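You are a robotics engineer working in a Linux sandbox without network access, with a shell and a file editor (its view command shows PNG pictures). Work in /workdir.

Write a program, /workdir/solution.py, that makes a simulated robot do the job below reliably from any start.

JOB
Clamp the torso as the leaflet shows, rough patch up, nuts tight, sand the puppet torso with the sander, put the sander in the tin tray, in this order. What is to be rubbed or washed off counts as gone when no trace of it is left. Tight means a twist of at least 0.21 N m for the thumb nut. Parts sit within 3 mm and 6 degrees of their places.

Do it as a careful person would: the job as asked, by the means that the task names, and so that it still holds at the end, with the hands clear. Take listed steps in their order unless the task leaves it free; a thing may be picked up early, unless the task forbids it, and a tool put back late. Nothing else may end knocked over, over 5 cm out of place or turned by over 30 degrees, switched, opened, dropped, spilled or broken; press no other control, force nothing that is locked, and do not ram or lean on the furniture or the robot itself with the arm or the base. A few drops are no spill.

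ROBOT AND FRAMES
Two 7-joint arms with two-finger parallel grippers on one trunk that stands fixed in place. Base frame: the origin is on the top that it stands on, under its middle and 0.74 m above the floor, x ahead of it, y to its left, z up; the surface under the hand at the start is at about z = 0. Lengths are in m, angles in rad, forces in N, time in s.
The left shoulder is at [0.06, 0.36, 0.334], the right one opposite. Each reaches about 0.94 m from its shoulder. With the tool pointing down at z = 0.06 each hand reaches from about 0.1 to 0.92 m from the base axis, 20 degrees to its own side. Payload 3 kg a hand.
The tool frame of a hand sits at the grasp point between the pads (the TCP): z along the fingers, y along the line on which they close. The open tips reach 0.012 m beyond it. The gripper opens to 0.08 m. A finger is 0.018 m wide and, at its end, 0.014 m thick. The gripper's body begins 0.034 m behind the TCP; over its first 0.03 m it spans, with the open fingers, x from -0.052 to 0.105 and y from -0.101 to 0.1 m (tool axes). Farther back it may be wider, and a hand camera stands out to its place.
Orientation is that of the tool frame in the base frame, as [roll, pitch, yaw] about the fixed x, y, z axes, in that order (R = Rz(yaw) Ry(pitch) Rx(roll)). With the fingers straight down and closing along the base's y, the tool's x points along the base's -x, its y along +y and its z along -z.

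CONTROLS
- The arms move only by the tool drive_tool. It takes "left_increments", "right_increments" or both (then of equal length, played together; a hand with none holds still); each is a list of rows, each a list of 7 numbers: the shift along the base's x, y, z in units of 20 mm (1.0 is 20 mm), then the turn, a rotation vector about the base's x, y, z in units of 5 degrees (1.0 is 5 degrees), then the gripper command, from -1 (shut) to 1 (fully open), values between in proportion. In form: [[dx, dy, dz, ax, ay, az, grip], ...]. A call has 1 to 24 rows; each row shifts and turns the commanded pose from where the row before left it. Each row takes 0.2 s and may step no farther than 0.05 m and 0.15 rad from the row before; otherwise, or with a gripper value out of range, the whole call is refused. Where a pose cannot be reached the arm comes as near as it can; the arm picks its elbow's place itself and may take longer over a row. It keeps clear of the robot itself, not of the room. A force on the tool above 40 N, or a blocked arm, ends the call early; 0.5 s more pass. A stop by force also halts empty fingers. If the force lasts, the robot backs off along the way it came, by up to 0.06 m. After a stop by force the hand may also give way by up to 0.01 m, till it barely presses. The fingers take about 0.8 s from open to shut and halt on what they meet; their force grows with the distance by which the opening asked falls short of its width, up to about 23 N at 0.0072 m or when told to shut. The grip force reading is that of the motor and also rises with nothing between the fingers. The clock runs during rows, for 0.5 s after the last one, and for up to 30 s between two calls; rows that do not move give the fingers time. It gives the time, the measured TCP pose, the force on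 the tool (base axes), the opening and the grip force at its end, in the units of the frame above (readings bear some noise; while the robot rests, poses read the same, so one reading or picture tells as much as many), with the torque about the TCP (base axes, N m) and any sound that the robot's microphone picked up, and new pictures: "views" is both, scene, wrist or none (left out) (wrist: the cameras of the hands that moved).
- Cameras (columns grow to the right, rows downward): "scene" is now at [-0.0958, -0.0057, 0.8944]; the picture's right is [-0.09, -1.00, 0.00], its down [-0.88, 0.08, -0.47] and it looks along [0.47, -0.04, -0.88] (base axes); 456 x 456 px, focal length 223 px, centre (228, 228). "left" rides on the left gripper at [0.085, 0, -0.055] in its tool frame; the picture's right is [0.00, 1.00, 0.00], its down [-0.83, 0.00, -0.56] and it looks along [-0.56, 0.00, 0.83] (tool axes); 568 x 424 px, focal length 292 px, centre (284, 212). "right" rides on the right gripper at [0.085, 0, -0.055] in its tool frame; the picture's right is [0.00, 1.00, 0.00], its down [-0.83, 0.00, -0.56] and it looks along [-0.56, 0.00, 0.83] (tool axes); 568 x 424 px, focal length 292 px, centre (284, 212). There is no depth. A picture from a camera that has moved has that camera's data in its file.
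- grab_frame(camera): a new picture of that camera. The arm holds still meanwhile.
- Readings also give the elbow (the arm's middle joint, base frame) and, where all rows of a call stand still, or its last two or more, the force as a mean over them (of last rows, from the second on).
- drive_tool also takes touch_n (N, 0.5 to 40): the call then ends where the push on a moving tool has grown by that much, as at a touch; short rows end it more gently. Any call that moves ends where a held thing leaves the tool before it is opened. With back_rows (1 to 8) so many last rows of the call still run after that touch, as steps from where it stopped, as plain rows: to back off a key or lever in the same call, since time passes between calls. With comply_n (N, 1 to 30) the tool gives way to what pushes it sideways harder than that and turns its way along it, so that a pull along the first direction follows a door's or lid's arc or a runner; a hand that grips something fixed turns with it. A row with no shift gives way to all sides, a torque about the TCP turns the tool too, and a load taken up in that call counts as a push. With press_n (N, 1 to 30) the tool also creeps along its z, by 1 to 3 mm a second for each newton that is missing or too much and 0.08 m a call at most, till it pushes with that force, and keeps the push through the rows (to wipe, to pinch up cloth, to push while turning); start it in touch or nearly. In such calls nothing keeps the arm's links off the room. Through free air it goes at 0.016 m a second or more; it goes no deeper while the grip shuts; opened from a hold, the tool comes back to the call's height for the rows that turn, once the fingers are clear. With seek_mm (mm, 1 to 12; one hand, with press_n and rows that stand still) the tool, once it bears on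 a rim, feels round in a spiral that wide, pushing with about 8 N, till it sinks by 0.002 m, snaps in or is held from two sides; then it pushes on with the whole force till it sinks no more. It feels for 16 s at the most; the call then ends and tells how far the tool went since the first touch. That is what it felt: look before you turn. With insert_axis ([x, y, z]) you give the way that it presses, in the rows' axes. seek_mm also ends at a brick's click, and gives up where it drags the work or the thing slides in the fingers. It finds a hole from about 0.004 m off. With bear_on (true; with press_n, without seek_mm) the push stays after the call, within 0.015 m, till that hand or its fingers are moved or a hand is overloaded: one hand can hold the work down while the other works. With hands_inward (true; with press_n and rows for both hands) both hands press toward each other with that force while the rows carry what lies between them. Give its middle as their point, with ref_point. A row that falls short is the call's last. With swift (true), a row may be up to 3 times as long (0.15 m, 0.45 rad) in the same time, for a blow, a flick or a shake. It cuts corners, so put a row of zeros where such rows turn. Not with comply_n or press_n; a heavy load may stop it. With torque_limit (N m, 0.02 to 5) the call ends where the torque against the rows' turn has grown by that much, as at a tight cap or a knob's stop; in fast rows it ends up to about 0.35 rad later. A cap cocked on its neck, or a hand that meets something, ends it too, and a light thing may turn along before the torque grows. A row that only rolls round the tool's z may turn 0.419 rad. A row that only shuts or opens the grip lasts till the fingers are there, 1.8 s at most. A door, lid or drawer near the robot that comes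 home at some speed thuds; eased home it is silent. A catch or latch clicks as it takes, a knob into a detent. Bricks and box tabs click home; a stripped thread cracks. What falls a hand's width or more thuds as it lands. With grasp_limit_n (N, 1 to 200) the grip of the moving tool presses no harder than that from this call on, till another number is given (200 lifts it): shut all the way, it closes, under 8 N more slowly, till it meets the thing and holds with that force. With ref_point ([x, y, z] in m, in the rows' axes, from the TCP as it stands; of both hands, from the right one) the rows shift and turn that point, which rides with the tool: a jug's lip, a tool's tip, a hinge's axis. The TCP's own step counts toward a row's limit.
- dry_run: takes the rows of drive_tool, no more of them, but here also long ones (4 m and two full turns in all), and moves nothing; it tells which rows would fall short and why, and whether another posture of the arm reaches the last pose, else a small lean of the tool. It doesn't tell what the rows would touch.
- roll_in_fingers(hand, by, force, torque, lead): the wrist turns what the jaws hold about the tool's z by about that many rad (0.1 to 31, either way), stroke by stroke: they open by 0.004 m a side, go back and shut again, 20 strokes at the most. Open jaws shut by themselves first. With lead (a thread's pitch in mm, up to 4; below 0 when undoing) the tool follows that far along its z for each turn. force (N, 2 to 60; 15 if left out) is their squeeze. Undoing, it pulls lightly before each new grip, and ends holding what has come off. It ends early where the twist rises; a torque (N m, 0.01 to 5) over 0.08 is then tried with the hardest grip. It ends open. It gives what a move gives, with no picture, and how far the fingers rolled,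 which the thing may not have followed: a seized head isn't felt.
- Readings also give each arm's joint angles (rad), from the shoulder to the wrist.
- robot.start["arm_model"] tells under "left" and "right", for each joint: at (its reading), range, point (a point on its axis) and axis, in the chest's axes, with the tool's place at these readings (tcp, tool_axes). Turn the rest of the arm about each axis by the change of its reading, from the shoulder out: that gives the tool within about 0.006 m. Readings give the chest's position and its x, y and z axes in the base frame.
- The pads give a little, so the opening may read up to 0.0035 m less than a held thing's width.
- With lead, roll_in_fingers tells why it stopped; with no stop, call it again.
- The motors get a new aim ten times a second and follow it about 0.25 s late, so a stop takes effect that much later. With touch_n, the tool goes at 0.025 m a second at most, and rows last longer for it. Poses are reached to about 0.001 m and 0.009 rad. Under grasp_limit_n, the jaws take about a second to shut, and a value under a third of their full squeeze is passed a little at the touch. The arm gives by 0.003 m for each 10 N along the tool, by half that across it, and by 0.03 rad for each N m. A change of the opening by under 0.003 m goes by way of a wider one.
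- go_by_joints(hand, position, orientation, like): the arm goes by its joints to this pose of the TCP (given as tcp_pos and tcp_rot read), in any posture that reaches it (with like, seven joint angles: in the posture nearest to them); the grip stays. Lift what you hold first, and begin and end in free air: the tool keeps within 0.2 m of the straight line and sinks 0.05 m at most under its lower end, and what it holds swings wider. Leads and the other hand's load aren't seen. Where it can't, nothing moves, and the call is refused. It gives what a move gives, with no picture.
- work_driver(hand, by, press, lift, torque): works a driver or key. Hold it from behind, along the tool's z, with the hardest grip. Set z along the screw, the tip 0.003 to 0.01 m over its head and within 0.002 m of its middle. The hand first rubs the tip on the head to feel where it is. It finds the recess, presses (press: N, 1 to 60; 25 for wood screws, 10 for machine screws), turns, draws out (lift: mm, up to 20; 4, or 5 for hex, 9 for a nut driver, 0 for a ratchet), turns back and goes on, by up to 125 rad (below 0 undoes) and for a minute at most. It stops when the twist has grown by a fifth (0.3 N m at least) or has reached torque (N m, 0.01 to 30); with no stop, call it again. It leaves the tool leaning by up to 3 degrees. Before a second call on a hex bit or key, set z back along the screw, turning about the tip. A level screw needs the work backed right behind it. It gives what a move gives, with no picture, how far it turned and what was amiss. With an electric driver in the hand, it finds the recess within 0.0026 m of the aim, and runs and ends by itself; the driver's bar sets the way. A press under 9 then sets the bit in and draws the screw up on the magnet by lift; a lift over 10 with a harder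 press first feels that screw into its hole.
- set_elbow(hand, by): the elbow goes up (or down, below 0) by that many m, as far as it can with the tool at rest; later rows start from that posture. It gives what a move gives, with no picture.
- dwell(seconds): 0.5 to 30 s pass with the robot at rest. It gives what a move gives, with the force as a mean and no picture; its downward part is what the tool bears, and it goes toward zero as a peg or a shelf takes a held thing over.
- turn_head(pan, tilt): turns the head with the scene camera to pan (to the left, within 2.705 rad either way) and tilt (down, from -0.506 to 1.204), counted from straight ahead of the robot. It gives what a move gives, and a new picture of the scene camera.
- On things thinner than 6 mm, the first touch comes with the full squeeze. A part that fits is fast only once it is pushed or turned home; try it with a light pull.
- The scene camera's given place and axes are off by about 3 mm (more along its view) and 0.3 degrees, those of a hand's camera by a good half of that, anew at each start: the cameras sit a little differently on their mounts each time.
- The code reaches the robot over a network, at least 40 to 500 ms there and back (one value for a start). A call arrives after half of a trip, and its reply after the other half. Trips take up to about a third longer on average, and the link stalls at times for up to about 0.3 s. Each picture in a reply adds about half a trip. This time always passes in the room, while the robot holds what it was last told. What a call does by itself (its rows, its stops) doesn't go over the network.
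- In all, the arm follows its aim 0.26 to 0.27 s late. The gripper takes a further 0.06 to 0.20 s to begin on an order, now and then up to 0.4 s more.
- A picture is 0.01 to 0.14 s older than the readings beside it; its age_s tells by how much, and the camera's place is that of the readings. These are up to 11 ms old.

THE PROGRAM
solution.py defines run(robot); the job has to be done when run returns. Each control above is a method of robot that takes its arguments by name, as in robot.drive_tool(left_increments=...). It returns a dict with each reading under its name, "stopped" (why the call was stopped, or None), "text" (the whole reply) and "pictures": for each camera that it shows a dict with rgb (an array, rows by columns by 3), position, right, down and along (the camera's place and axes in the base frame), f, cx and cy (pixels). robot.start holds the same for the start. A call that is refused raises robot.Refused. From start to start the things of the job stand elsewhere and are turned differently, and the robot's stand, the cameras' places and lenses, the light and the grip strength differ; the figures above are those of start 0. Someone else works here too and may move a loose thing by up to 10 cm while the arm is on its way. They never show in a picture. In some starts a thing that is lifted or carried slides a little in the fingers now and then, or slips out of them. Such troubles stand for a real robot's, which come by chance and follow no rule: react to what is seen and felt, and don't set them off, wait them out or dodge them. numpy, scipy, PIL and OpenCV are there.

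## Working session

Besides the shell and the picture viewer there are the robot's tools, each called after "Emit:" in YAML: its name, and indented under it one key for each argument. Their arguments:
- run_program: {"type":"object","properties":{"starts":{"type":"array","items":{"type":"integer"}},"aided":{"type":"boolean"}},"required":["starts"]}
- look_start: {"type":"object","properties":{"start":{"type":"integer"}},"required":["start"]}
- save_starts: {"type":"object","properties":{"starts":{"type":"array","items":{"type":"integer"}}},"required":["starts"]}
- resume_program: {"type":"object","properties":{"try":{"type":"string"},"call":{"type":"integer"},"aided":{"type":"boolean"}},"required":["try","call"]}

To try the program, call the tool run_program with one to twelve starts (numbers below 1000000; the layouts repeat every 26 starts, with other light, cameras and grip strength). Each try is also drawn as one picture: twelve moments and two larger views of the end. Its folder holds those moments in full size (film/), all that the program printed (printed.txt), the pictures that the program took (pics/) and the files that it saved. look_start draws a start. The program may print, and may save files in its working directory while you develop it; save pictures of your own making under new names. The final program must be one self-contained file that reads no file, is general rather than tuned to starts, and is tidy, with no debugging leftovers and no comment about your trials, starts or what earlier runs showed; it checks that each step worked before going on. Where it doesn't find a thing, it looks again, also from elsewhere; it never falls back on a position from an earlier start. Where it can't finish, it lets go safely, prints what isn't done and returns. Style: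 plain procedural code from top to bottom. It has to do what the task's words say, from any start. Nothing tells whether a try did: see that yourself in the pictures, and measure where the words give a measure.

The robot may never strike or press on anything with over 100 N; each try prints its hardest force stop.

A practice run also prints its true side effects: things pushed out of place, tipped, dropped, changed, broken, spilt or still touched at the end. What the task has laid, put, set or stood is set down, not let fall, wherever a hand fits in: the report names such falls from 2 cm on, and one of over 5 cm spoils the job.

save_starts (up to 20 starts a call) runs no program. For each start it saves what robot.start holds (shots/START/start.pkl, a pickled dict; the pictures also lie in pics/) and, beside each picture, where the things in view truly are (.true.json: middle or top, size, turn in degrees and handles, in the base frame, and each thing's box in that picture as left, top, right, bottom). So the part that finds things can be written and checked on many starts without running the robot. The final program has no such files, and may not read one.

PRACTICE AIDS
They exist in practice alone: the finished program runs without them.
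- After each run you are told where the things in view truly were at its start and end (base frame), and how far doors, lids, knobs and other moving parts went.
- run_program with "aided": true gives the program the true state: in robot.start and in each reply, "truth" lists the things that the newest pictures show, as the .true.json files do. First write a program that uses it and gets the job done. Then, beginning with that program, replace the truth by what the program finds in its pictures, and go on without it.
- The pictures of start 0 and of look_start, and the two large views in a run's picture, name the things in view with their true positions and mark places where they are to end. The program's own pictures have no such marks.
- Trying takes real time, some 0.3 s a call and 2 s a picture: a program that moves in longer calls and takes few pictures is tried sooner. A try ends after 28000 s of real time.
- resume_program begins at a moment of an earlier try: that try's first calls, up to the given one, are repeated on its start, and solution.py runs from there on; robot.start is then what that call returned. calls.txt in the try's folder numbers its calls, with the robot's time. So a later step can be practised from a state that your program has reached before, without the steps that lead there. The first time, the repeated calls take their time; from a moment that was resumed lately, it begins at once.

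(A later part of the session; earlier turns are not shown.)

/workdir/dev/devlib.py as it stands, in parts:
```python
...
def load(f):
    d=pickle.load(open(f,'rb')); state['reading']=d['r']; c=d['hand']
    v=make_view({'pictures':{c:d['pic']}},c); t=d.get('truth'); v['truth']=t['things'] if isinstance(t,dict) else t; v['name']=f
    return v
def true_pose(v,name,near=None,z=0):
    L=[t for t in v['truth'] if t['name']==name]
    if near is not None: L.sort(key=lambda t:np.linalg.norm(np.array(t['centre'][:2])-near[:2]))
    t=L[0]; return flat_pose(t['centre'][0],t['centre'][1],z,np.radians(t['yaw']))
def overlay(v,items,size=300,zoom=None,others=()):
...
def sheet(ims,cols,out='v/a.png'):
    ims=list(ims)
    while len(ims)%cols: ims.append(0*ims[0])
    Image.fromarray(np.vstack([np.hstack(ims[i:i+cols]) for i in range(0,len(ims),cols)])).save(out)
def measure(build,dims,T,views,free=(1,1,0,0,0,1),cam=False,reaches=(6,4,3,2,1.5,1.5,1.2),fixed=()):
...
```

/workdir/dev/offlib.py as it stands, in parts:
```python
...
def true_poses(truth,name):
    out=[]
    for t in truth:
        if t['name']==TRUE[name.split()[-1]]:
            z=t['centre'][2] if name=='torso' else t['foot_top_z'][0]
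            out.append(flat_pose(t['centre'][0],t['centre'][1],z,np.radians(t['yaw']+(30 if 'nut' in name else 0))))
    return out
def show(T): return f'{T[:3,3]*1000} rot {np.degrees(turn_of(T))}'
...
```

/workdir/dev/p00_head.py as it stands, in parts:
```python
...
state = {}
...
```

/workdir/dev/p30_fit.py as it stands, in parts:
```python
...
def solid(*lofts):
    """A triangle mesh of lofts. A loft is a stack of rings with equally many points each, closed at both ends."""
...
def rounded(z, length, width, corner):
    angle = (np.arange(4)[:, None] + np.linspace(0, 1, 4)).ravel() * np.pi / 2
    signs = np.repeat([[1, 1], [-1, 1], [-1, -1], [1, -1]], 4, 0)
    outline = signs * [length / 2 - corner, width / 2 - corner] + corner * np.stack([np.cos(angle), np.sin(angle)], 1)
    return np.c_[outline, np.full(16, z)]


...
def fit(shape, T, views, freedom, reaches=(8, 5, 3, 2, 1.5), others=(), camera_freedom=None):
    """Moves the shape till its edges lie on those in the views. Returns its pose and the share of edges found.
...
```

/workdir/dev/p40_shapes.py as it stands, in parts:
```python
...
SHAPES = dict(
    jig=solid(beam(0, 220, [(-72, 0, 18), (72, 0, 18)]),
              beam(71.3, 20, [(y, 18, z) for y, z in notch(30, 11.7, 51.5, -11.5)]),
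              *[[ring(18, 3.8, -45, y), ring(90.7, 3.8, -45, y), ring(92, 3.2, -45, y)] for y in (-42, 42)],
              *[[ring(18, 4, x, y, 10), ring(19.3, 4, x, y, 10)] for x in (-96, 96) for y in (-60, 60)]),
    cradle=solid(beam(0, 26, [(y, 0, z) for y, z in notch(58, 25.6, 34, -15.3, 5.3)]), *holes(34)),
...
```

```bash
cd /workdir && cat dev/p30_fit.py dev/p40_shapes.py dev/p50_grasp.py
```

```text
# ---------------------------------------------------------------- shapes, and fitting them to the edges in pictures

def solid(*lofts):
    """A triangle mesh of lofts. A loft is a stack of rings with equally many points each, closed at both ends."""
    vertices, faces = [], []
    for rings in lofts:
        rings = np.asarray(rings, float)
        count, size = rings.shape[:2]
        index = sum(map(len, vertices)) + np.arange(count * size).reshape(count, size)
        caps = np.repeat(index[-1, -1] + np.array([[1], [2]]), size, 1)
        a = np.vstack([caps[:1], index, caps[1:]])
        b = np.roll(a, -1, 1)
        triangles = np.vstack([np.stack([a[1:-1], b[1:-1], b[2:]], -1).reshape(-1, 3)[:-size],
                               np.stack([a[:-2], b[1:-1], a[1:-1]], -1).reshape(-1, 3)[:size],
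                               np.stack([a[1:-1], b[2:], a[2:]], -1).reshape(-1, 3)[:-size],
                               np.stack([a[-2], b[-2], a[-1]], -1)])
        vertices.append(np.vstack([rings.reshape(-1, 3), rings[[0, -1]].mean(1)]))
        corners = np.vstack(vertices)[triangles]
        faces.append(triangles if np.linalg.det(corners - corners.mean((0, 1))).sum() > 0 else triangles[:, ::-1])
    vertices, faces = np.vstack(vertices) / 1000, np.vstack(faces)
    corners = vertices[faces]
    normals = unit(np.cross(corners[:, 1] - corners[:, 0], corners[:, 2] - corners[:, 0]))
    sides = np.sort(np.stack([faces, np.roll(faces, -1, 1)], -1).reshape(-1, 2), axis=1)
    order = np.lexsort(sides.T)
    edges, beside = sides[order[::2]], (order // 3).reshape(-1, 2)
    sharp = (normals[beside[:, 0]] * normals[beside[:, 1]]).sum(1) < 0.55
    boxes = np.array([[np.min(rings, (0, 1)), np.max(rings, (0, 1))] for rings in lofts]) / 1000
    return dict(vertices=vertices, faces=faces, normals=normals, edges=edges, beside=beside, sharp=sharp, boxes=boxes)


def ring(z, radius, x=0.0, y=0.0, count=16):
    angle = np.arange(count) * 2 * np.pi / count
    return np.stack([x + radius * np.cos(angle), y + radius * np.sin(angle), np.full(count, z)], 1)


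def rounded(z, length, width, corner):
    angle = (np.arange(4)[:, None] + np.linspace(0, 1, 4)).ravel() * np.pi / 2
    signs = np.repeat([[1, 1], [-1, 1], [-1, -1], [1, -1]], 4, 0)
    outline = signs * [length / 2 - corner, width / 2 - corner] + corner * np.stack([np.cos(angle), np.sin(angle)], 1)
    return np.c_[outline, np.full(16, z)]


def beam(x, width, stations):
    """A block along y; at each station (y, bottom, top) its cross-section is a rectangle."""
    return [[(x - width / 2, y, bottom), (x + width / 2, y, bottom), (x + width / 2, y, top), (x - width / 2, y, top)]
            for y, bottom, top in stations]


def notch(half_length, half_width, rim, depth, power=2.0):
    """Stations (y, level) along a face with a rounded notch in its middle."""
    across = np.sin(np.linspace(-1.35, 1.35, 13)) / np.sin(1.35)
    sink = (1 - np.abs(0.97 * across) ** power) ** (1 / power)
    level = rim + depth * (sink - sink[0]) / (1 - sink[0])
    return [(-half_length, rim), *zip(half_width * across, level), (half_length, rim)]


def oval(x, half_width, half_height, power=2.0, z=0.0):
    angle = (np.arange(28) + 0.5) * 2 * np.pi / 28
    c, s = np.cos(angle), np.sin(angle)
    radius = (np.abs(c) ** power + np.abs(s) ** power) ** (-1 / power)
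    return np.stack([np.full(28, x), half_width * radius * c, z + half_height * radius * s], 1)


def make_view(reading, camera):
    """A picture with what is needed to relate it to the room."""
    picture = reading['pictures'][camera]
    given = pose(picture['position'])
    given[:3, :3] = Rotation.from_matrix(np.stack([picture['right'], picture['down'], picture['along']], 1)).as_matrix()
    view = dict(camera=camera, rgb=picture['rgb'], given=given, f=picture['f'], centre=np.array([picture['cx'], picture['cy']]) - 0.5,
                tones=cv2.GaussianBlur(np.log(picture['rgb'].astype(np.float32) + 25), (0, 0), 0.6))
    if camera in HANDS:
        view.update(tool=tool_pose(camera), gap=finger_gap(camera))
    return view


def camera_pose(view):
    return view['given'] @ state['camera_error'][view['camera']]


def project(view, points, camera=None):
    local = apply(inverse(camera_pose(view) if camera is None else camera), points)
    return view['centre'] + view['f'] * local[..., :2] / np.maximum(local[..., 2:], 1e-3)


def point_at_height(view, pixels, z):
    camera = camera_pose(view)
    offsets = (np.asarray(pixels) - view['centre']) / view['f']
    rays = np.concatenate([offsets, np.ones(offsets.shape[:-1] + (1,))], -1) @ camera[:3, :3].T
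    return camera[:3, 3] + rays * (z - camera[2, 3]) / np.minimum(rays[..., 2:], -1e-3)


def sample(image, pixels):
    grid = np.asarray(pixels, np.float32)
    values = cv2.remap(image, grid.reshape(len(grid), -1, 2), None, cv2.INTER_LINEAR, borderMode=cv2.BORDER_REPLICATE)
    return values.reshape(grid.shape[:-1] + image.shape[2:])


def hidden_by(shape, eye, points):
    """Which points the shape hides from the eye (all in the shape's frame)."""
    corners = shape['vertices'][shape['faces']] - eye
    corners = corners[(corners[:, 0] * shape['normals']).sum(1) < -1e-5]
    corners = corners[np.abs(np.linalg.det(corners)) > 1e-14]
    weights = ((points - eye) @ np.linalg.inv(corners).transpose(1, 0, 2).reshape(3, -1)).reshape(len(points), -1, 3)
    return ((weights.min(2) > 0) & (weights.sum(2) > 1.008)).any(1)


def in_sight(view, points, others=()):
    """Which points lie in the picture, hidden neither by the hand nor by the others, given as (shape, pose)."""
    pixels, eye = project(view, points), camera_pose(view)[:3, 3]
    seen = ((pixels > 3) & (pixels < np.array(view['rgb'].shape[1::-1]) - 4)).all(1)
    if 'tool' in view:
        halves = [(FINGER, view['tool'] @ pose(turn=(0, 0, side)) @ pose((0, view['gap'] / 2, 0))) for side in (0, np.pi)]
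        others = [*others, *halves, (PALM, view['tool'])]
    for shape, T in others:
        if seen.any():
            seen[seen] = ~hidden_by(shape, apply(inverse(T), eye), apply(inverse(T), points[seen]))
    return seen


def outline(shape, T, view, others=(), spacing=4.0):
    """Points on the edges that the view should show: edge numbers and places along them."""
    eye = apply(inverse(T), camera_pose(view)[:3, 3])
    facing = ((eye - shape['vertices'][shape['faces'][:, 0]]) * shape['normals']).sum(1)[shape['beside']] > 0
    chosen = np.flatnonzero((facing[:, 0] != facing[:, 1]) | (shape['sharp'] & facing[:, 0]))
    ends = project(view, apply(T, shape['vertices']))[shape['edges'][chosen]]
    run = np.r_[0, np.cumsum(np.minimum(np.linalg.norm(ends[:, 1] - ends[:, 0], axis=1), 600))]
    marks = np.arange(spacing / 2, run[-1], max(spacing, run[-1] / 600))
    which = np.searchsorted(run, marks) - 1
    edge, along = chosen[which], (marks - run[which]) / (run[which + 1] - run[which])
    points = edge_points(shape, edge, along)
    seen = in_sight(view, apply(T, points), others)
    if seen.any():
        seen[seen] = ~hidden_by(shape, eye, points[seen])
    return edge[seen], along[seen]


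def edge_points(shape, edge, along):
    ends = shape['vertices'][shape['edges'][edge]]
    return ends[:, 0] + along[:, None] * (ends[:, 1] - ends[:, 0])


def match_edges(shape, T, view, edge, along, reach):
    """Looks across each outline point for the picture's edge: its pixel, the normal and how clear it is."""
    pixels = project(view, apply(T, edge_points(shape, edge, along)))
    tangent = unit(project(view, apply(T, edge_points(shape, edge, along + 0.01))) - pixels)
    normal = tangent[:, ::-1] * [1, -1]
    steps = np.arange(-reach - 1, reach + 1.01, 0.5)
    grid = pixels[:, None, None] + steps[:, None, None] * normal[:, None, None] + np.array([[-1.2], [0], [1.2]]) * tangent[:, None, None]
    profile = sample(view['tones'], grid).mean(2)
    slope = profile[:, 2:] - profile[:, :-2]
    grey = slope.mean(2, keepdims=True)
    strength = np.sqrt(grey[..., 0] ** 2 + 4 * ((slope - grey) ** 2).sum(2))
    middle = strength[:, 1:-1]
    peaks = (middle >= strength[:, :-2]) & (middle > strength[:, 2:])
    best = (peaks * np.sqrt(middle) * np.exp(-0.5 * (steps[2:-2] / reach) ** 2)).argmax(1)
    rows = np.arange(len(best))
    left, top, right = (strength[rows, best + k] for k in range(3))
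    offset = steps[2:-2][best] + 0.25 * (left - right) / np.minimum(left - 2 * top + right, -1e-6)
    clarity = np.clip((top - 0.015) / 0.05, 0, 1) * peaks[rows, best]
    return pixels + np.clip(offset, -reach - 1, reach + 1)[:, None] * normal, normal, clarity


def fit(shape, T, views, freedom, reaches=(8, 5, 3, 2, 1.5), others=(), camera_freedom=None):
    """Moves the shape till its edges lie on those in the views. Returns its pose and the share of edges found.

    freedom is the spread allowed for the three shifts and three turns in the shape's own axes. With camera_freedom
    the error in the camera's given pose is fitted as well.
    """
    camera = views[0]['camera']
    spread = np.r_[freedom, np.zeros(6) if camera_freedom is None else camera_freedom]
    start, error = T, state['camera_error'][camera]
    x, share = np.zeros(12), 0.0

    def misses(x, matches):
        placed, shift = start @ pose(*(x * spread)[:6].reshape(2, 3)), pose(*(x * spread)[6:].reshape(2, 3))
        return np.concatenate([((project(view, apply(placed, points), view['given'] @ error @ shift if view['camera'] == camera else None)
                                 - pixels) * normal).sum(1) for view, points, pixels, normal, _ in matches])

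    for reach in reaches:
        matches = []
        for view in views:
            edge, along = outline(shape, T, view, others)
            if len(edge):
                matches.append((view, edge_points(shape, edge, along), *match_edges(shape, T, view, edge, along, reach)))
        if sum(len(match[1]) for match in matches) < 12:
            return T, 0.0
        clarity = np.concatenate([match[4] for match in matches])
        miss = misses(x, matches)
        J = np.stack([(misses(x + 1e-3 * step, matches) - miss) / 1e-3 if free else 0 * miss
                      for step, free in zip(np.eye(12), spread)], 1)
        step = np.zeros(12)
        for _ in range(6):
            weight = clarity / (1 + ((miss + J @ step) / (0.35 * reach)) ** 2) ** 2
            step = np.linalg.solve(J.T @ (J * weight[:, None]) + np.eye(12), -J.T @ (weight * miss) - x)
        x = x + step
        share = np.mean((np.abs(miss + J @ step) < 1.0) * np.minimum(1, 2 * clarity))
        T = start @ pose(*(x * spread)[:6].reshape(2, 3))
        state['camera_error'][camera] = error @ pose(*(x * spread)[6:].reshape(2, 3))
    return T, share


# ---------------------------------------------------------------- the things of the job (shapes in mm)

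def star(z, radius, lobes=0.0):
    angle = np.arange(36) * np.pi / 18
    reach = radius + lobes * np.cos(6 * angle)
    return np.stack([reach * np.cos(angle), reach * np.sin(angle), np.full(36, z)], 1)


def holes(z):
    return [[ring(z, 4.55, 0, y), ring(z + 0.05, 4.55, 0, y)] for y in (-42, 42)]


FINGER = solid([[(-11.5, y0, z), (11.5, y0, z), (11.5, y1, z), (-11.5, y1, z)]
                for z, y0, y1 in [(-45, 0, 30), (-13, 0, 21), (13, 0, 16)]])
PALM = solid(beam(0, 50, [(-100, -80, -34), (100, -80, -34)]))
TORSO_STATIONS = [(-78, 29), (-76.5, 30), (-70, 30), (-65.3, 25), (-34, 25), (-30, 27.6), (-14, 29), (3, 37.4), (8.5, 39),
                  (38.5, 39), (47.5, 33), (52.5, 18)]
SHAPES = dict(
    jig=solid(beam(0, 220, [(-72, 0, 18), (72, 0, 18)]),
              beam(71.3, 20, [(y, 18, z) for y, z in notch(30, 11.7, 51.5, -11.5)]),
              *[[ring(18, 3.8, -45, y), ring(90.7, 3.8, -45, y), ring(92, 3.2, -45, y)] for y in (-42, 42)],
              *[[ring(18, 4, x, y, 10), ring(19.3, 4, x, y, 10)] for x in (-96, 96) for y in (-60, 60)]),
    cradle=solid(beam(0, 26, [(y, 0, z) for y, z in notch(58, 25.6, 34, -15.3, 5.3)]), *holes(34)),
    bar=solid(beam(0, 26, [(y, z, 26) for y, z in notch(58, 26.7, 0, 14.8, 3.9)]), *holes(26)),
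    torso=solid([oval(x, half, 0.6 * half, 3) for x, half in TORSO_STATIONS], [oval(52, 11, 11), oval(78, 11, 11)]),
    nut=solid([star(0, 7), star(5, 7), star(5.1, 14.1, 1.47), star(6, 15.1, 1.47), star(14.3, 15.1, 1.47),
               star(15.8, 14.4, 1.47), star(16.5, 12.8, 1.47), star(17, 6)], [ring(17, 4.1), ring(17.05, 4.1)]),
    sander=solid([rounded(0, 42, 70, 3), rounded(29, 42, 70, 3), rounded(32, 38, 66, 3)]),
    tray=solid([rounded(0, 121, 106, 10), rounded(18, 125, 110, 12)]))


def kind_of(name):
    return name.split()[-1]


def shape_of(name):
    return SHAPES[kind_of(name)]


def load_points(hand):
    """Points of what the hand holds, in the tool's frame."""
    if hand not in state['held']:
        return np.zeros((0, 3))
    name, in_hand = state['held'][hand]
    return apply(in_hand, shape_of(name)['vertices'][::7])


# ---------------------------------------------------------------- grasps

# Width between the fingers (mm), and the places (mm), headings (degrees) and penalties of the holds for working with a part.
# The shallow hold near one end lets the palm pass over the studs.
WORKING_HOLDS = dict(
    cradle=(26, [((0, 36 * end, 36), 90 * end * way, 0.75 * (1 - way)) for end in (1, -1) for way in (1, -1)]),
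    bar=(26, [((0, 36 * end, 27), 90 * end * way, 0.75 * (1 - way)) for end in (1, -1) for way in (1, -1)]),
    torso=(58, [((-20, 0, 7), heading, 0) for heading in (0, 180)]),
    nut=(30, [((0, 0, 14), heading, 0) for heading in range(0, 360, 60)]),
    sander=(42, [((0, 0, 21), heading, 0) for heading in (90, -90)]))
# The ranges of the holds for fetching a part out of a tight spot: place (mm), then skew and sideways tilt (degrees).
FETCHING_HOLDS = dict(cradle=((0, -46, 20), (0, 46, 24), 35, 8), bar=((0, -46, 17), (0, 46, 23), 35, 10),
                      torso=((-52, 0, 3), (-20, 0, 7), 18, 14), nut=((0, 0, 14), (0, 0, 18), 30, 0),
                      sander=((0, -22, 18), (0, 22, 26), 30, 10))
BODY_POINTS = np.array([(x, y, -34) for x in (-20, 20) for y in range(-100, 101, 10)]
                       + [(x, y, -41) for x in (-52, -36) for y in (-17, 0, 17)]
                       + [(x, y, -47) for x in (70, 88, 105) for y in (-15, 0, 15)]) / 1000


def working_grasps(name):
    """The tool's poses in the part's frame, the openings to come with and the penalties."""
    width, holds = WORKING_HOLDS[kind_of(name)]
    tools = np.array([tool_down(np.array(spot) / 1000, np.radians(heading)) for spot, heading, _ in holds])
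    return tools, np.full(len(holds), width / 1000 + 0.018), np.array([hold[2] for hold in holds], float)


def fetching_grasps(name, count=900):
    """Like working_grasps, with the hand askew and leaning in all sorts of ways."""
    width, holds = WORKING_HOLDS[kind_of(name)]
    first, last, most_skew, most_tilt = FETCHING_HOLDS[kind_of(name)]
    random = state['random']
    skew, lean, tilt = np.radians(random.uniform([-most_skew, -35, -most_tilt], [most_skew, 25, most_tilt], (count, 3))).T
    heading = np.radians(random.choice([hold[1] for hold in holds], count)) + skew
    spots = random.uniform(first, last, (count, 3)) / 1000
    tools = np.array([pose(spots[i], (0, 0, heading[i])) @ pose(turn=(tilt[i], 0, 0)) @ tool_down((0, 0, 0), 0, lean[i])
                      for i in range(count)])
    openings = np.minimum(0.08, (width + 20 * np.abs(np.sin(skew))) / np.cos(skew) / 1000 + 0.018)
    return tools, openings, 3 * np.abs(skew) + 1.5 * np.abs(lean) + 7 * np.abs(tilt)


def room_around(points, names):
    """How far each row of points stays from the named things."""
    room = np.full(len(points), 1.0)
    for name in names:
        local = apply(inverse(state['things'][name]), points)
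        for low, high in shape_of(name)['boxes']:
            room = np.minimum(room, np.maximum(low - local, local - high).max(2).min(1))
    return room


def crowding(name, tools, openings):
    """A cost for how near the hand comes to the table and to the things on it when it takes the named one."""
    body = apply(tools, BODY_POINTS)
    fingers = np.array([(x, side * y, z, side) for x in (-0.01, 0.01) for side in (1, -1)
                        for y, z in ((0, 0.012), (0.015, 0.012), (0.022, -0.013))])
    fingers = apply(tools, fingers[:, :3] + openings[:, None, None] / 2 * fingers[:, 3:] * [0, 1, 0])
    room = np.minimum(room_around(body, state['things']), body[:, :, 2].min(1) - 0.005)
    beside = np.minimum(room_around(fingers, [key for key in state['things'] if key != name]), fingers[:, :, 2].min(1) + 0.004)
    cost = 3 * np.maximum(0, 1 - room / 0.01) ** 2 + 3 * np.maximum(0, 1 - beside / 0.005) ** 2
    return np.where(room < 0.003, np.inf, cost)


def rate_grasps(hand, name, grasps):
    """The cost of taking the part by each of the grasps; only the most promising ones are worked out."""
    tools, openings, penalties = grasps
    tools = state['things'][name] @ tools
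    penalties = penalties + crowding(name, tools, openings)
    guess = penalties + tightness(*ball_clearances(hand, apply(tools, HAND_BALLS[:, :3]), HAND_BALLS[:, 3]))
    cost = np.full(len(tools), np.inf)
    tried = [i for i in np.argsort(guess + state['random'].uniform(0, 2.5, len(tools)))[:40] if np.isfinite(guess[i])]
    if tried:
        cost[tried] = penalties[tried] + postures(hand, [[raised(T, SAFE_HEIGHT), T] for T in tools[tried]])[1].min(1)
    return cost
```

```bash
cd /workdir && cat dev/exlib.py dev/exlib2.py dev/ex15.py dev/ex14.py; cat mk.sh; cat dev/offlib.py dev/devlib.py
```

```text
import pickle, time
np.set_printoptions(precision=4,suppress=True,linewidth=170)
def things(r):
    t=r.get('truth') or []
    return t['things'] if isinstance(t,dict) else t
TRUE={'cradle':'waist cradle','bar':'clamp bar','torso':'puppet torso','nut':'thumb nut','sander':'sander','tray':'tin tray'}
def true_poses(truth,name):
    out=[]
    for t in truth:
        if t['name']==TRUE[name.split()[-1]]:
            z=t['centre'][2] if name=='torso' else t['foot_top_z'][0]
            out.append(flat_pose(t['centre'][0],t['centre'][1],z,np.radians(t['yaw']+(30 if 'nut' in name else 0))))
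    return out
def show(T): return f'{T[:3,3]*1000} rot {np.degrees(turn_of(T))}'
def rd(hand):
    r=state['reading']; return f"t={r['time_s']} z={r[hand+'_tcp_pos'][2]} F={r[hand+'_force']} T={r[hand+'_ft_torque']} gap={r[hand+'_finger_gap']} stop={r['stopped']}"
count=[0]
def look(robot,camera):
    keep(robot.dwell(seconds=0.5))
    r=robot.grab_frame(camera=camera); v=make_view(r,camera); v['truth']=things(r); count[0]+=1
    pickle.dump({'pic': r['pictures'][camera], 'truth': r.get('truth'), 'r': {k: v for k, v in state['reading'].items() if k not in ('pictures','text','truth')}, 'hand':camera,'state':{k:state[k] for k in ('things','held','camera_error')}}, open(f'v{count[0]:03d}.pkl', 'wb'))
    return v
def setup(robot):
    state.update(arm_model=robot.start['arm_model'],reading=robot.start,walls=[],leaflet=None,opening={h:0.08 for h in HANDS},held={},things={},
                 camera_error={c:np.eye(4) for c in ('left','right','scene')},random=np.random.default_rng(0),resting={h:FOLDED for h in HANDS})
    state['aim']={h:tool_pose(h) for h in HANDS}
def setup0(robot):
    setup(robot)
    F=flat_pose(0.623,-0.128,0,np.radians(-98))@pose((0,-0.0965,0))
    state['leaflet']=F
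    state['walls']=[(apply(F,(0,0.195,0)),-F[:3,1]),(apply(F,(0.52,0,0)),-F[:3,0])]
    state['things']['jig']=flat_pose(0.3485,-0.0544,0,np.radians(-99.4))
    choose_resting_postures()
FLAT=(0.01,0.01,0,0,0,0.1); FREE=(0.004,0.004,0.004,0.1,0.1,0.1)
def others_than(name):
    o=[(shape_of(n),T) for n,T in state['things'].items() if n!=name]
    return o+[(shape_of(n),tool_pose(h)@H) for h,(n,H) in state['held'].items() if n!=name]
def calibrate(robot,hand):
    J=state['things']['jig']; views=[]
    for dy,lean in ((-1.0,0.15),(0,0.3),(1.0,0.15)):
        begin_route(robot,hand,[[viewing_pose(apply(J,(-0.01,0,0.03)),0.25,yaw_of(J)+np.pi/2+dy,lean)]])
        views.append(look(robot,hand))
    J,s=fit(SHAPES['jig'],J,views,FLAT,camera_freedom=(0.002,)*3+(0.004,)*3,others=others_than('jig'))
    print('jig',show(J),s,'cam',show(state['camera_error'][hand])); state['things']['jig']=J
def pick(robot,hand,name,C,Gs,opening,freedom=FLAT):
    S=shape_of(name)
    k=begin_route(robot,hand,[[raised(C@G,0.115),C@G] for G in Gs]); G=Gs[k]
    set_grip(robot,hand,opening)
    v=look(robot,hand); C,s=fit(S,C,[v],freedom); print(name,show(C),s)
    go(robot,hand,raised(C@G,0.04))
    v2=look(robot,hand); C,s=fit(S,C,[v,v2],freedom,(4,3,2,1.5)); print(name,show(C),s)
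    print(slide(robot,hand,C@G,0.005,touch_n=6),show(inverse(tool_pose(hand))@C@G))
    set_grip(robot,hand,0); print(rd(hand))
    H=inverse(tool_pose(hand))@C; state['held'][hand]=(name,H)
    slide(robot,hand,raised(C@G,0.12)); print(rd(hand))
def line_up(robot,hand,goals,height,tol=0.0004):
    name,H=state['held'][hand]; J=state['things']['jig']; S=shape_of(name)
    k=begin_route(robot,hand,[[raised(J@g@inverse(H),0.145-g[2,3]),J@g@inverse(H)] for g in goals]); goal=goals[k]
    go(robot,hand,raised(J@goal@inverse(H),height+0.002))
    for i in range(4):
        v=look(robot,hand)
        P,s=fit(S,v['tool']@H,[v],(0.003,0.003,0.003,0.05,0.05,0.05))
        slip=inverse(v['tool']@H)@P
        H=inverse(v['tool'])@P; state['held'][hand]=(name,H)
        J,s2=fit(SHAPES['jig'],J,[v],FLAT,(4,3,2,1.5),others=others_than('jig')); state['things']['jig']=J
        print('slip',show(slip),round(s,2),'jig',show(J),round(s2,2))
        err=raised(J@goal,height)@inverse(P); print(' off',show(inverse(raised(J@goal,height))@P))
        d,a=gap_between(raised(J@goal,height),P)
        if d<tol and a<tol*14: break
        go(robot,hand,err@state['aim'][hand])
    return goal
def release(robot,hand,opening,up):
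    set_grip(robot,hand,opening); name,H=state['held'].pop(hand); state['things'][name]=tool_pose(hand)@H
    slide(robot,hand,raised(state['aim'][hand],up))
def setup1(robot):
    setup0(robot)
    state['camera_error']['left']=pose(np.array([-1.3933,-0.4607,-0.5131])/1000,np.radians([0.0805,0.1253,0.0526]))
    J=state['things']['jig']; state['things']['cradle']=J@flat_pose(-0.045,0,0.018,0)
def extra():
    t=state['reading']['text'].split('\n'); i=[k for k,l in enumerate(t) if l.startswith('head pan')][0]; return ' / '.join(t[i+1:])[:200]
def rd(hand):
    r=state['reading']; return f"t={r['time_s']} p={r[hand+'_tcp_pos']} F={r[hand+'_force']} T={r[hand+'_ft_torque']} gap={r[hand+'_finger_gap']} {extra()}"
def run(robot):
    setup1(robot); hand='left'; J=state['things']['jig']=flat_pose(0.3482,-0.0546,0,np.radians(-99.26)); P=state['things']['torso']=J@flat_pose(0.0053,0,0.052,0); state['things']['bar']=J@flat_pose(-0.045,0,0.0529,0)
    state['opening'][hand]=0.05
    slide(robot,hand,raised(tool_pose(hand),0.06))
    v=look(robot,hand); print([t for t in v['truth'] if 'nut' in t['name'] or 'torso' in t['name'] or 'centre' not in t])
    pick(robot,hand,'sander',flat_pose(0.24,-0.214,0,np.radians(145)),[tool_down((0,0,0.019),a) for a in (np.pi/2,-np.pi/2)],0.06)
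    H=state['held'][hand][1]
    goals=[P@flat_pose(0.025,0,0.0234,a)@inverse(H) for a in (np.pi/2,-np.pi/2)]
    k=begin_route(robot,hand,[[raised(g,0.06),g] for g in goals]); g=goals[k]; print(k)
    look(robot,hand)
    slide(robot,hand,raised(g,0.004)); slide(robot,hand,raised(g,-0.004),0.001,touch_n=2); print(rd(hand),g[:3,3])
    x=P[:3,0]; Z=np.zeros(3)
    for n in range(3):
        drive(robot,hand,[STILL]*2,press_n=6); print(rd(hand))
        drive(robot,hand,([(x*0.0075,Z)]*2+[(-x*0.0075,Z)]*4+[(x*0.0075,Z)]*2)*3,press_n=6); print(rd(hand))
        slide(robot,hand,raised(g,0.07)); look(robot,hand)
        slide(robot,hand,raised(g,0.002))
    slide(robot,hand,raised(g,0.07))
def extra():
    t=state['reading']['text'].split('\n'); i=[k for k,l in enumerate(t) if l.startswith('head pan')][0]; return ' / '.join(t[i+1:])[:400]
def rd(hand):
    r=state['reading']; return f"t={r['time_s']} p={r[hand+'_tcp_pos']} F={r[hand+'_force']} T={r[hand+'_ft_torque']} gap={r[hand+'_finger_gap']} q7={joints(hand)[6]} {extra()}"
def run(robot):
    setup1(robot); hand='left'; J=state['things']['jig']=flat_pose(0.3482,-0.0546,0,np.radians(-99.26)); state['things']['torso']=J@flat_pose(0.0053,0,0.052,0); state['things']['bar']=J@flat_pose(-0.045,0,0.0529,0)
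    state['opening'][hand]=0
    H=inverse(tool_down((0,0,0.014),0)); state['held'][hand]=('nut',H)
    P=apply(J,(-0.045,-0.042,0.092+0.014+0.003))+[0.0012,0.001,0]
    Ts=[tool_down(P,a) for a in np.arange(24)*np.pi/12]
    q,c=postures(hand,[[raised(T,0.03),T] for T in Ts]); c=c+3*np.abs(q[...,6]-1.7); i,j=np.unravel_index(c.argmin(),c.shape)
    print(travel(robot,hand,raised(Ts[i],0.03),q[i,j])); go(robot,hand,Ts[i]); print(joints(hand))
    look(robot,hand)
    drive(robot,hand,[STILL]*4,press_n=5,seek_mm=3); print(rd(hand))
    for k in range(5):
        drive(robot,hand,[(np.zeros(3),np.array([0,0,-0.15]))]*6,press_n=3,torque_limit=0.15); print(rd(hand))
    A=tool_pose(hand)
    slide(robot,hand,raised(A,0.003),0.001,touch_n=3); print(rd(hand))
    look(robot,hand)
    for k in range(3):
        keep(robot.roll_in_fingers(hand=hand,by=20,lead=1.25,torque=0.25)); print(rd(hand))
        look(robot,hand)
#!/bin/bash
# mk.sh test.py : parts + devlib + test, run offline
cd /workdir; cat dev/p[0-8]*.py dev/devlib.py dev/offlib.py "$1" > /tmp/t_$$.py; shift; python3 /tmp/t_$$.py "$@"; rm /tmp/t_$$.py
TT=pickle.load(open('dev/TT.pk','rb'))
TRUE={'cradle':'waist cradle','bar':'clamp bar','torso':'puppet torso','nut':'thumb nut','sander':'sander','tray':'tin tray'}
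def true_poses(truth,name):
    out=[]
    for t in truth:
        if t['name']==TRUE[name.split()[-1]]:
            z=t['centre'][2] if name=='torso' else t['foot_top_z'][0]
            out.append(flat_pose(t['centre'][0],t['centre'][1],z,np.radians(t['yaw']+(30 if 'nut' in name else 0))))
    return out
def show(T): return f'{T[:3,3]*1000} rot {np.degrees(turn_of(T))}'
def layout(s):
    st=pickle.load(open(f'shots/{s}/start.pkl','rb'))
    state.update(arm_model=st['arm_model'],reading=st,opening={h:0.08 for h in HANDS},held={},things={},random=np.random.default_rng(0),resting={h:FOLDED for h in HANDS})
    L=[t for t in TT[s] if t['name']=='leaflet'][0]
    F=flat_pose(L['centre'][0],L['centre'][1],0,np.radians(L['yaw']))@pose((0,-0.0965,0))
    state['leaflet']=F
    state['walls']=[(apply(F,(0,0.195,0)),-F[:3,1]),(apply(F,(0.54,0,0)),-F[:3,0])]
    choose_resting_postures()
    return st
import pickle, glob, time, json, os
from PIL import Image
np.set_printoptions(precision=4,suppress=True,linewidth=170)
state['camera_error']={c:np.eye(4) for c in ('left','right','scene')}
def load(f):
    d=pickle.load(open(f,'rb')); state['reading']=d['r']; c=d['hand']
    v=make_view({'pictures':{c:d['pic']}},c); t=d.get('truth'); v['truth']=t['things'] if isinstance(t,dict) else t; v['name']=f
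    return v
def true_pose(v,name,near=None,z=0):
    L=[t for t in v['truth'] if t['name']==name]
    if near is not None: L.sort(key=lambda t:np.linalg.norm(np.array(t['centre'][:2])-near[:2]))
    t=L[0]; return flat_pose(t['centre'][0],t['centre'][1],z,np.radians(t['yaw']))
def overlay(v,items,size=300,zoom=None,others=()):
    pts=[]
    for shape,T in items:
        e,a=outline(shape,T,v,others,spacing=2.5); pts.append(project(v,apply(T,edge_points(shape,e,a))))
    P=np.vstack(pts)
    if len(P)==0: return np.zeros((size,size,3),'u1')
    c=(P.min(0)+P.max(0))/2; z=zoom or size/(np.ptp(P,axis=0).max()+24)
    M=np.array([[-z,0,size/2+z*c[0]],[0,-z,size/2+z*c[1]]])
    im=cv2.warpAffine(v['rgb'],M,(size,size),flags=cv2.INTER_CUBIC)
    for p in P@M[:,:2].T+M[:,2]: cv2.circle(im,tuple(int(round(x*8)) for x in p),6,(0,255,255),-1,cv2.LINE_AA,3)
    return im
def sheet(ims,cols,out='v/a.png'):
    ims=list(ims)
    while len(ims)%cols: ims.append(0*ims[0])
    Image.fromarray(np.vstack([np.hstack(ims[i:i+cols]) for i in range(0,len(ims),cols)])).save(out)
def measure(build,dims,T,views,free=(1,1,0,0,0,1),cam=False,reaches=(6,4,3,2,1.5,1.5,1.2),fixed=()):
    keys=[k for k in dims if k not in fixed]; dims=dict(dims); c=views[0]['camera']
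    for reach in reaches:
        shape=build(**dims); M=[]
        for v in views:
            e,a=outline(shape,T,v,spacing=2.5)
            if len(e): M.append((v,e,a,*match_edges(shape,T,v,e,a,reach)))
        def res(x):
            s=build(**{**dims,**{k:dims[k]+d for k,d in zip(keys,x[12:])}}) if np.any(x[12:]) else shape
            P=T@pose(x[:3]/1000*free[:3],x[3:6]/100*free[3:]); E=pose(x[6:9]/1000*cam,x[9:12]/300*cam)
            return np.concatenate([((project(v,apply(P,edge_points(s,e,a)),camera_pose(v)@E)-px)*n).sum(1) for v,e,a,px,n,_ in M])
        n=12+len(keys); r=res(np.zeros(n)); J=np.stack([(res(1e-3*s)-r)/1e-3 for s in np.eye(n)],1); cl=np.concatenate([m[5] for m in M]); x=np.zeros(n)
        for _ in range(6):
            w=cl/(1+((r+J@x)/(0.35*reach))**2)**2; x=np.linalg.solve(J.T@(J*w[:,None])+0.3*np.eye(n),-J.T@(w*r))
        T=T@pose(x[:3]/1000*free[:3],x[3:6]/100*free[3:]); state['camera_error'][c]=state['camera_error'][c]@pose(x[6:9]/1000*cam,x[9:12]/300*cam)
        for k,d in zip(keys,x[12:]): dims[k]+=d
    r=r+J@x
    print({k:round(float(v),2) for k,v in dims.items()},'pose',T[:3,3],np.degrees(turn_of(T)),'med',np.median(np.abs(r)).round(2),'share',np.mean(np.abs(r)<1).round(2))
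    return dims,T
```

```bash
cd /workdir && ls runs/010_start0 | head -80 | tr '\n' ' '; echo; ls runs/008_start2 | tr '\n' ' '; echo; python3 -c "
import pickle
TT=pickle.load(open('dev/TT.pk','rb'))
for t in TT[0]: print({k:v for k,v in t.items() if k!='box'})
"; tail -3 runs/022_start0/calls.txt; cat dev/mont.py dev/ov.py
```

```text
bar_0.pkl bar_1.pkl bar_2.pkl bar_3.pkl bar_4.pkl bar_5.pkl calls.txt cradle_0.pkl cradle_1.pkl cradle_2.pkl cradle_3.pkl cradle_4.pkl cradle_5.pkl film film.png jig_0.pkl jig_1.pkl jig_2.pkl jig_3.pkl jig_4.pkl jig_5.pkl jig_6.pkl jig_7.pkl jig_8.pkl jig_9.pkl nut_0.pkl nut_1.pkl nut_2.pkl nut_3.pkl nut_4.pkl nut_5.pkl pics printed.txt sander_0.pkl sander_1.pkl sander_2.pkl sander_3.pkl sander_4.pkl sander_5.pkl solution.py torso_0.pkl torso_1.pkl torso_10.pkl torso_2.pkl torso_3.pkl torso_4.pkl torso_5.pkl torso_6.pkl torso_7.pkl torso_8.pkl torso_9.pkl 
T.pk bar2.pkl calls.txt cradle0.pkl film film.png jigA_left.pkl jigA_right.pkl jigB_left.pkl jigB_right.pkl nut3.pkl nut4.pkl over_left.pkl pics printed.txt sander5.pkl scene.pkl solution.py torso1a.pkl torso1b.pkl tray8.pkl 
{'name': 'waist cradle', 'centre': [0.262, 0.109, 0.017], 'size': [0.026, 0.116, 0.034], 'yaw': -71.0, 'tilt': 0, 'foot_top_z': [0.0, 0.034]}
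{'name': 'puppet torso', 'centre': [0.419, 0.271, 0.031], 'size': [0.156, 0.078, 0.047], 'yaw': -96.0, 'tilt': 1, 'foot_top_z': [0.006, 0.056]}
{'name': 'clamp bar', 'centre': [0.151, -0.12, 0.013], 'size': [0.026, 0.116, 0.026], 'yaw': 132.0, 'tilt': 0, 'foot_top_z': [0.0, 0.026]}
{'name': 'thumb nut', 'centre': [0.195, 0.037, 0.009], 'size': [0.032, 0.032, 0.017], 'yaw': -43.0, 'tilt': 0, 'foot_top_z': [0.0, 0.017]}
{'name': 'thumb nut', 'centre': [0.197, -0.289, 0.009], 'size': [0.032, 0.032, 0.017], 'yaw': 11.0, 'tilt': 0, 'foot_top_z': [0.0, 0.017]}
{'name': 'sander', 'centre': [0.24, -0.214, 0.016], 'size': [0.042, 0.07, 0.032], 'yaw': 145.0, 'tilt': 0, 'foot_top_z': [0.0, 0.032]}
{'name': 'leaflet', 'centre': [0.623, -0.128, 0.133], 'size': [0.42, 0.193, 0.265], 'yaw': -98.0, 'tilt': 0, 'foot_top_z': [0.0, 0.265]}
{'name': 'tin tray', 'centre': [0.386, -0.406, 0.009], 'size': [0.125, 0.11, 0.018], 'yaw': -67.0, 'tilt': 0, 'foot_top_z': [0.0, 0.018]}
{'name': 'torso rest', 'centre': [0.419, 0.272, 0.014], 'size': [0.166, 0.064, 0.027], 'yaw': -96.0, 'tilt': 0, 'foot_top_z': [0.0, 0.027]}
162 365.1 s grab_frame
163 366.5 s drive_tool
164 367.9 s drive_tool
import sys, pickle, numpy as np, cv2
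from PIL import Image
out, cols, scale = sys.argv[1], int(sys.argv[2]), float(sys.argv[3])
ims=[]
for f in sys.argv[4:]:
    if f.endswith('.pkl'):
        d=pickle.load(open(f,'rb')); im=(d['pic'] if 'pic' in d else d)['rgb']
    else: im=np.array(Image.open(f).convert('RGB'))
    if im.shape[0]==424: im=im[::-1,::-1]
    im=cv2.resize(np.ascontiguousarray(im),None,fx=scale,fy=scale,interpolation=cv2.INTER_CUBIC if scale>1 else cv2.INTER_AREA)
    cv2.putText(im,f.split('/')[-1][:-4],(4,14),0,0.45,(255,0,0),1)
    ims.append(im)
H=max(i.shape[0] for i in ims);W=max(i.shape[1] for i in ims)
ims=[np.pad(i,((0,H-i.shape[0]),(0,W-i.shape[1]),(0,0))) for i in ims]
while len(ims)%cols: ims.append(np.zeros_like(ims[0]))
Image.fromarray(np.vstack([np.hstack(ims[i:i+cols]) for i in range(0,len(ims),cols)])).save(out)
import sys
ims=[]
for f in sys.argv[3:]:
    d=pickle.load(open(f,'rb')); v=load(f); state.update(d['state'])
    im=np.ascontiguousarray(v['rgb'][::-1,::-1]); z=float(sys.argv[2]); im=cv2.resize(im,None,fx=z,fy=z,interpolation=cv2.INTER_CUBIC)
    items={n:(shape_of(n),T) for n,T in state['things'].items() if n.split()[-1] in SHAPES}
    for h,(n,H) in state['held'].items(): items[n]=(shape_of(n),tool_pose(h)@H)
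    for n,(shape,T) in items.items():
        e,a=outline(shape,T,v,[o for k,o in items.items() if k!=n],spacing=6)
        for p in (np.array(v['rgb'].shape[1::-1])-0.5-project(v,apply(T,edge_points(shape,e,a))))*z-0.5: cv2.circle(im,tuple(int(round(x*8)) for x in p),6,(0,255,255),-1,cv2.LINE_AA,3)
    cv2.putText(im,f.split('/')[-1][:-4],(4,14),0,0.45,(255,0,0),1); ims.append(im)
sheet(ims,int(sys.argv[1]))
```

```bash
cd /workdir && cat > dev/t20.py <<'EOF'
ims=[]
for i in range(6):
    v=load(f'runs/010_start0/sander_{i}.pkl')
    T=true_poses(v['truth'],'sander')[0]
    T,s=fit(SHAPES['sander'],T,[v],(0.004,0.004,0,0,0,0.05))
    print(show(T),s)
    ims.append(overlay(v,[(SHAPES['sander'],T)],size=330))
for s in (2,4,5,6,7,8):
    v=load(glob.glob(f'runs/008_start{s}/tray*.pkl')[0])
    T=true_poses(v['truth'],'tray')[0]
    T,s=fit(SHAPES['tray'],T,[v],(0.004,0.004,0,0,0,0.05))
    print(show(T),s)
    ims.append(overlay(v,[(SHAPES['tray'],T)],size=330))
sheet(ims,4)
EOF
./mk.sh dev/t20.py
```

```text
[ 240.6056 -214.0928    0.    ] rot [  0.       0.     144.5203] 0.4823752
[ 250.5537 -185.7644    0.    ] rot [  0.       0.     149.4627] 0.496
[ 233.4742 -195.6137    0.    ] rot [  0.       0.     133.7107] 0.54330707
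[ 232.8624 -195.917     0.    ] rot [  0.       0.     133.7764] 0.65723646
[ 232.0831 -193.6713    0.    ] rot [  0.      0.    133.825] 0.6606252
[ 231.1592 -193.6625    0.    ] rot [  0.       0.     133.9338] 0.8839286
[ 467.3062 -305.4154    0.    ] rot [  0.      0.    -87.008] 0.88461536
[ 507.233  -413.6077    0.    ] rot [  -0.      -0.    -130.439] 0.6025641
[ 617.8802 -336.7121    0.    ] rot [  0.       0.     -78.9004] 0.6608288
[ 440.7672 -343.0892    0.    ] rot [  -0.       -0.     -120.5622] 0.63048655
[ 485.7914 -398.71      0.    ] rot [  0.       0.     -22.8448] 0.84713376
[ 410.8687 -570.2676    0.    ] rot [  0.       0.     -86.5575] 0.5274166
```

View /workdir/v/a.png

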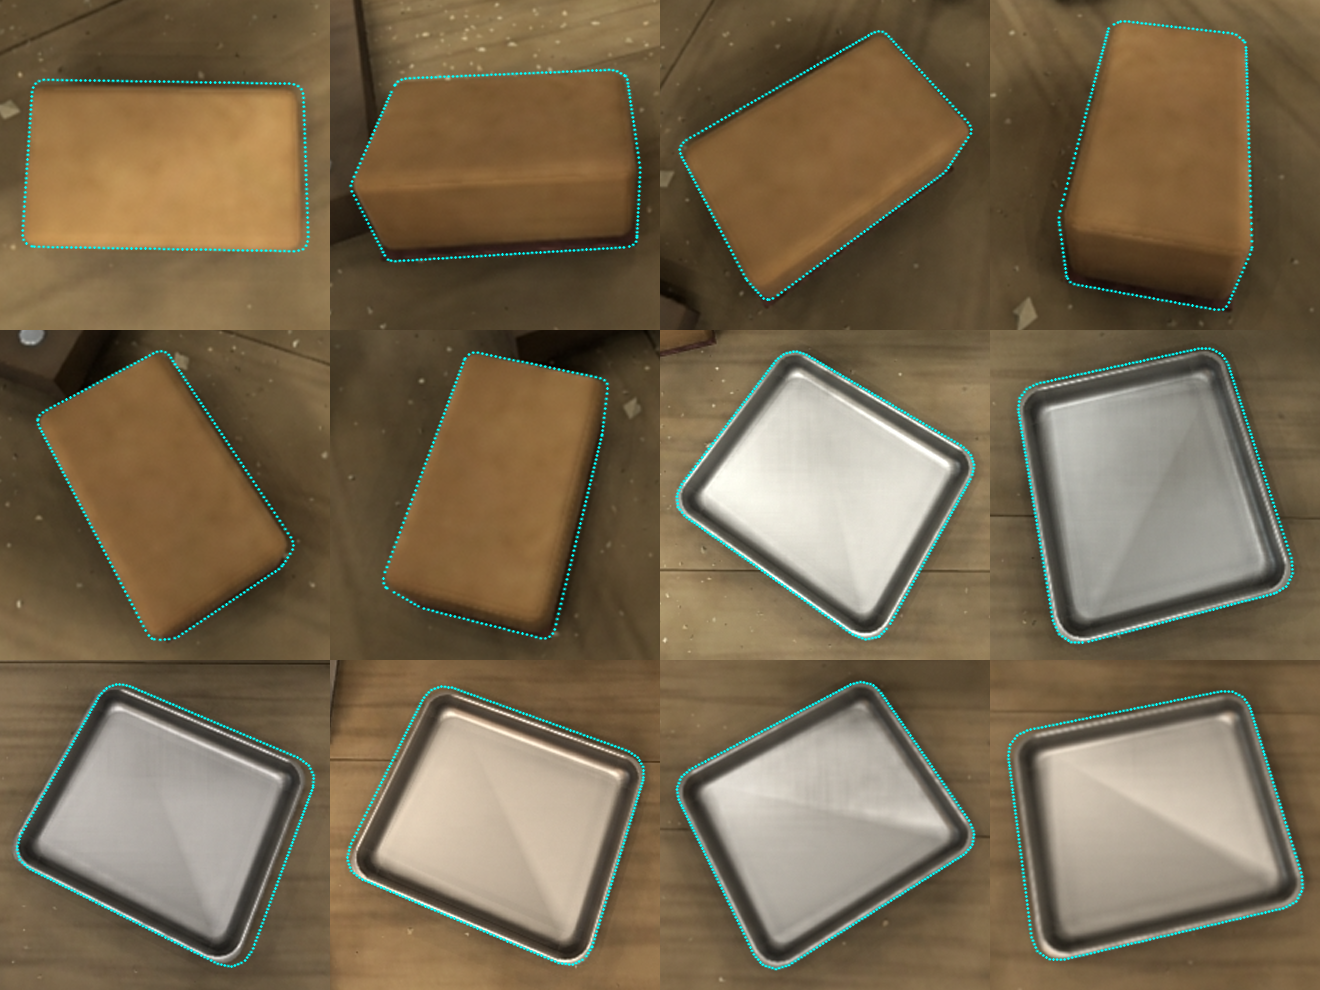

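```bash
cd /workdir && cat > dev/t21.py <<'EOF'
def build(w,l,pad,W,L,top,r): return solid([rounded(pad,w,l,r),rounded(top-r,w,l,r),rounded(top-0.3*r,w-0.6*r,l-0.6*r,r*0.7),rounded(top,w-2*r,l-2*r,r*0.4)],[rounded(0,W,L,0.3),rounded(pad,W,L,0.3)])
dims=dict(w=40,l=68,pad=3,W=42,L=70,top=32,r=3)
ims=[]
V=[load(f'runs/010_start0/sander_{i}.pkl') for i in (2,3)]
T=true_poses(V[0]['truth'],'sander')[0]
d,T=measure(build,dims,T,V,cam=True); ims+=[overlay(v,[(build(**d),T)],size=330) for v in V]
V=[load(f'runs/010_start0/sander_{i}.pkl') for i in (4,5)]
T=true_poses(V[0]['truth'],'sander')[0]
d,T=measure(build,dims,T,V,cam=True); ims+=[overlay(v,[(build(**d),T)],size=330) for v in V]
for s in (2,4,5,6):
    state['camera_error']={c:np.eye(4) for c in ('left','right','scene')}
    v=load(glob.glob(f'runs/008_start{s}/sander*.pkl')[0])
    T=true_poses(v['truth'],'sander')[0]
    d,T=measure(build,dims,T,[v],fixed=('top','pad')); ims+=[overlay(v,[(build(**d),T)],size=330)]
for s in (2,4,5,6,7,8,9,10):
    v=load(glob.glob(f'runs/008_start{s}/torso*a.pkl')[0])
    T=true_pose(v,'torso rest'); print([(t['name'],t['centre'],t['yaw'],t['tilt'],t['foot_top_z']) for t in v['truth'] if 'torso' in t['name']])
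    ims.append(overlay(v,[(solid([rounded(0,166,64,1),rounded(27,166,64,1)]),T)],size=330))
sheet(ims,4)
EOF
./mk.sh dev/t21.py
```

```text
{'w': 41.52, 'l': 69.91, 'pad': 0.02, 'W': 41.48, 'L': 72.48, 'top': 28.98, 'r': 4.04} pose [ 0.2315 -0.1942  0.    ] [  0.       0.     133.6366] med 0.11 share 0.91
{'w': 41.63, 'l': 67.78, 'pad': 0.16, 'W': 41.61, 'L': 72.33, 'top': 27.96, 'r': 4.24} pose [ 0.2321 -0.1932  0.    ] [  0.       0.     133.7323] med 0.11 share 0.88
{'w': 42.03, 'l': 69.32, 'pad': 3.0, 'W': 41.81, 'L': 69.94, 'top': 32.0, 'r': 5.16} pose [ 0.4853 -0.1585  0.    ] [ 0.     0.    50.989] med 0.13 share 0.99
{'w': 40.95, 'l': 67.76, 'pad': 3.0, 'W': 40.36, 'L': 68.77, 'top': 32.0, 'r': 2.58} pose [ 0.5116 -0.1977  0.    ] [ 0.      0.     58.9842] med 0.09 share 0.96
{'w': 39.61, 'l': 67.08, 'pad': 3.0, 'W': 41.82, 'L': 66.8, 'top': 32.0, 'r': 3.63} pose [ 0.208  -0.2129  0.    ] [  0.      0.    125.688] med 0.09 share 0.99
{'w': 41.37, 'l': 68.04, 'pad': 3.0, 'W': 41.12, 'L': 68.84, 'top': 32.0, 'r': 4.37} pose [ 0.3679 -0.2031  0.    ] [0.     0.     1.9741] med 0.15 share 0.97
[('puppet torso', [0.239, 0.307, 0.025], 125.0, 13, [-0.011, 0.062]), ('torso rest', [0.211, 0.214, 0.014], -71.0, 0, [0.0, 0.027])]
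[('puppet torso', [0.216, 0.236, 0.031], -71.0, 1, [0.006, 0.056]), ('torso rest', [0.216, 0.236, 0.014], -71.0, 0, [0.0, 0.027])]
[('puppet torso', [0.244, 0.175, 0.031], -84.0, 1, [0.006, 0.056]), ('torso rest', [0.244, 0.176, 0.014], -84.0, 0, [0.0, 0.027])]
[('puppet torso', [0.429, 0.239, 0.03], 121.0, 9, [-0.006, 0.065]), ('torso rest', [0.439, 0.248, 0.014], -131.0, 0, [0.0, 0.027])]
[('puppet torso', [0.114, 0.169, 0.031], -90.0, 1, [0.006, 0.056]), ('torso rest', [0.114, 0.17, 0.014], -90.0, 0, [0.0, 0.027])]
[('puppet torso', [0.574, 0.123, 0.024], 112.0, 10, [-0.011, 0.059]), ('torso rest', [0.519, 0.047, 0.014], -84.0, 0, [0.0, 0.027])]
[('puppet torso', [0.504, 0.254, 0.032], -91.0, 1, [0.007, 0.057]), ('torso rest', [0.517, 0.235, 0.014], -81.0, 0, [0.0, 0.027])]
[('puppet torso', [0.481, 0.306, 0.031], -92.0, 1, [0.006, 0.056]), ('torso rest', [0.481, 0.307, 0.014], -92.0, 0, [0.0, 0.027])]
```

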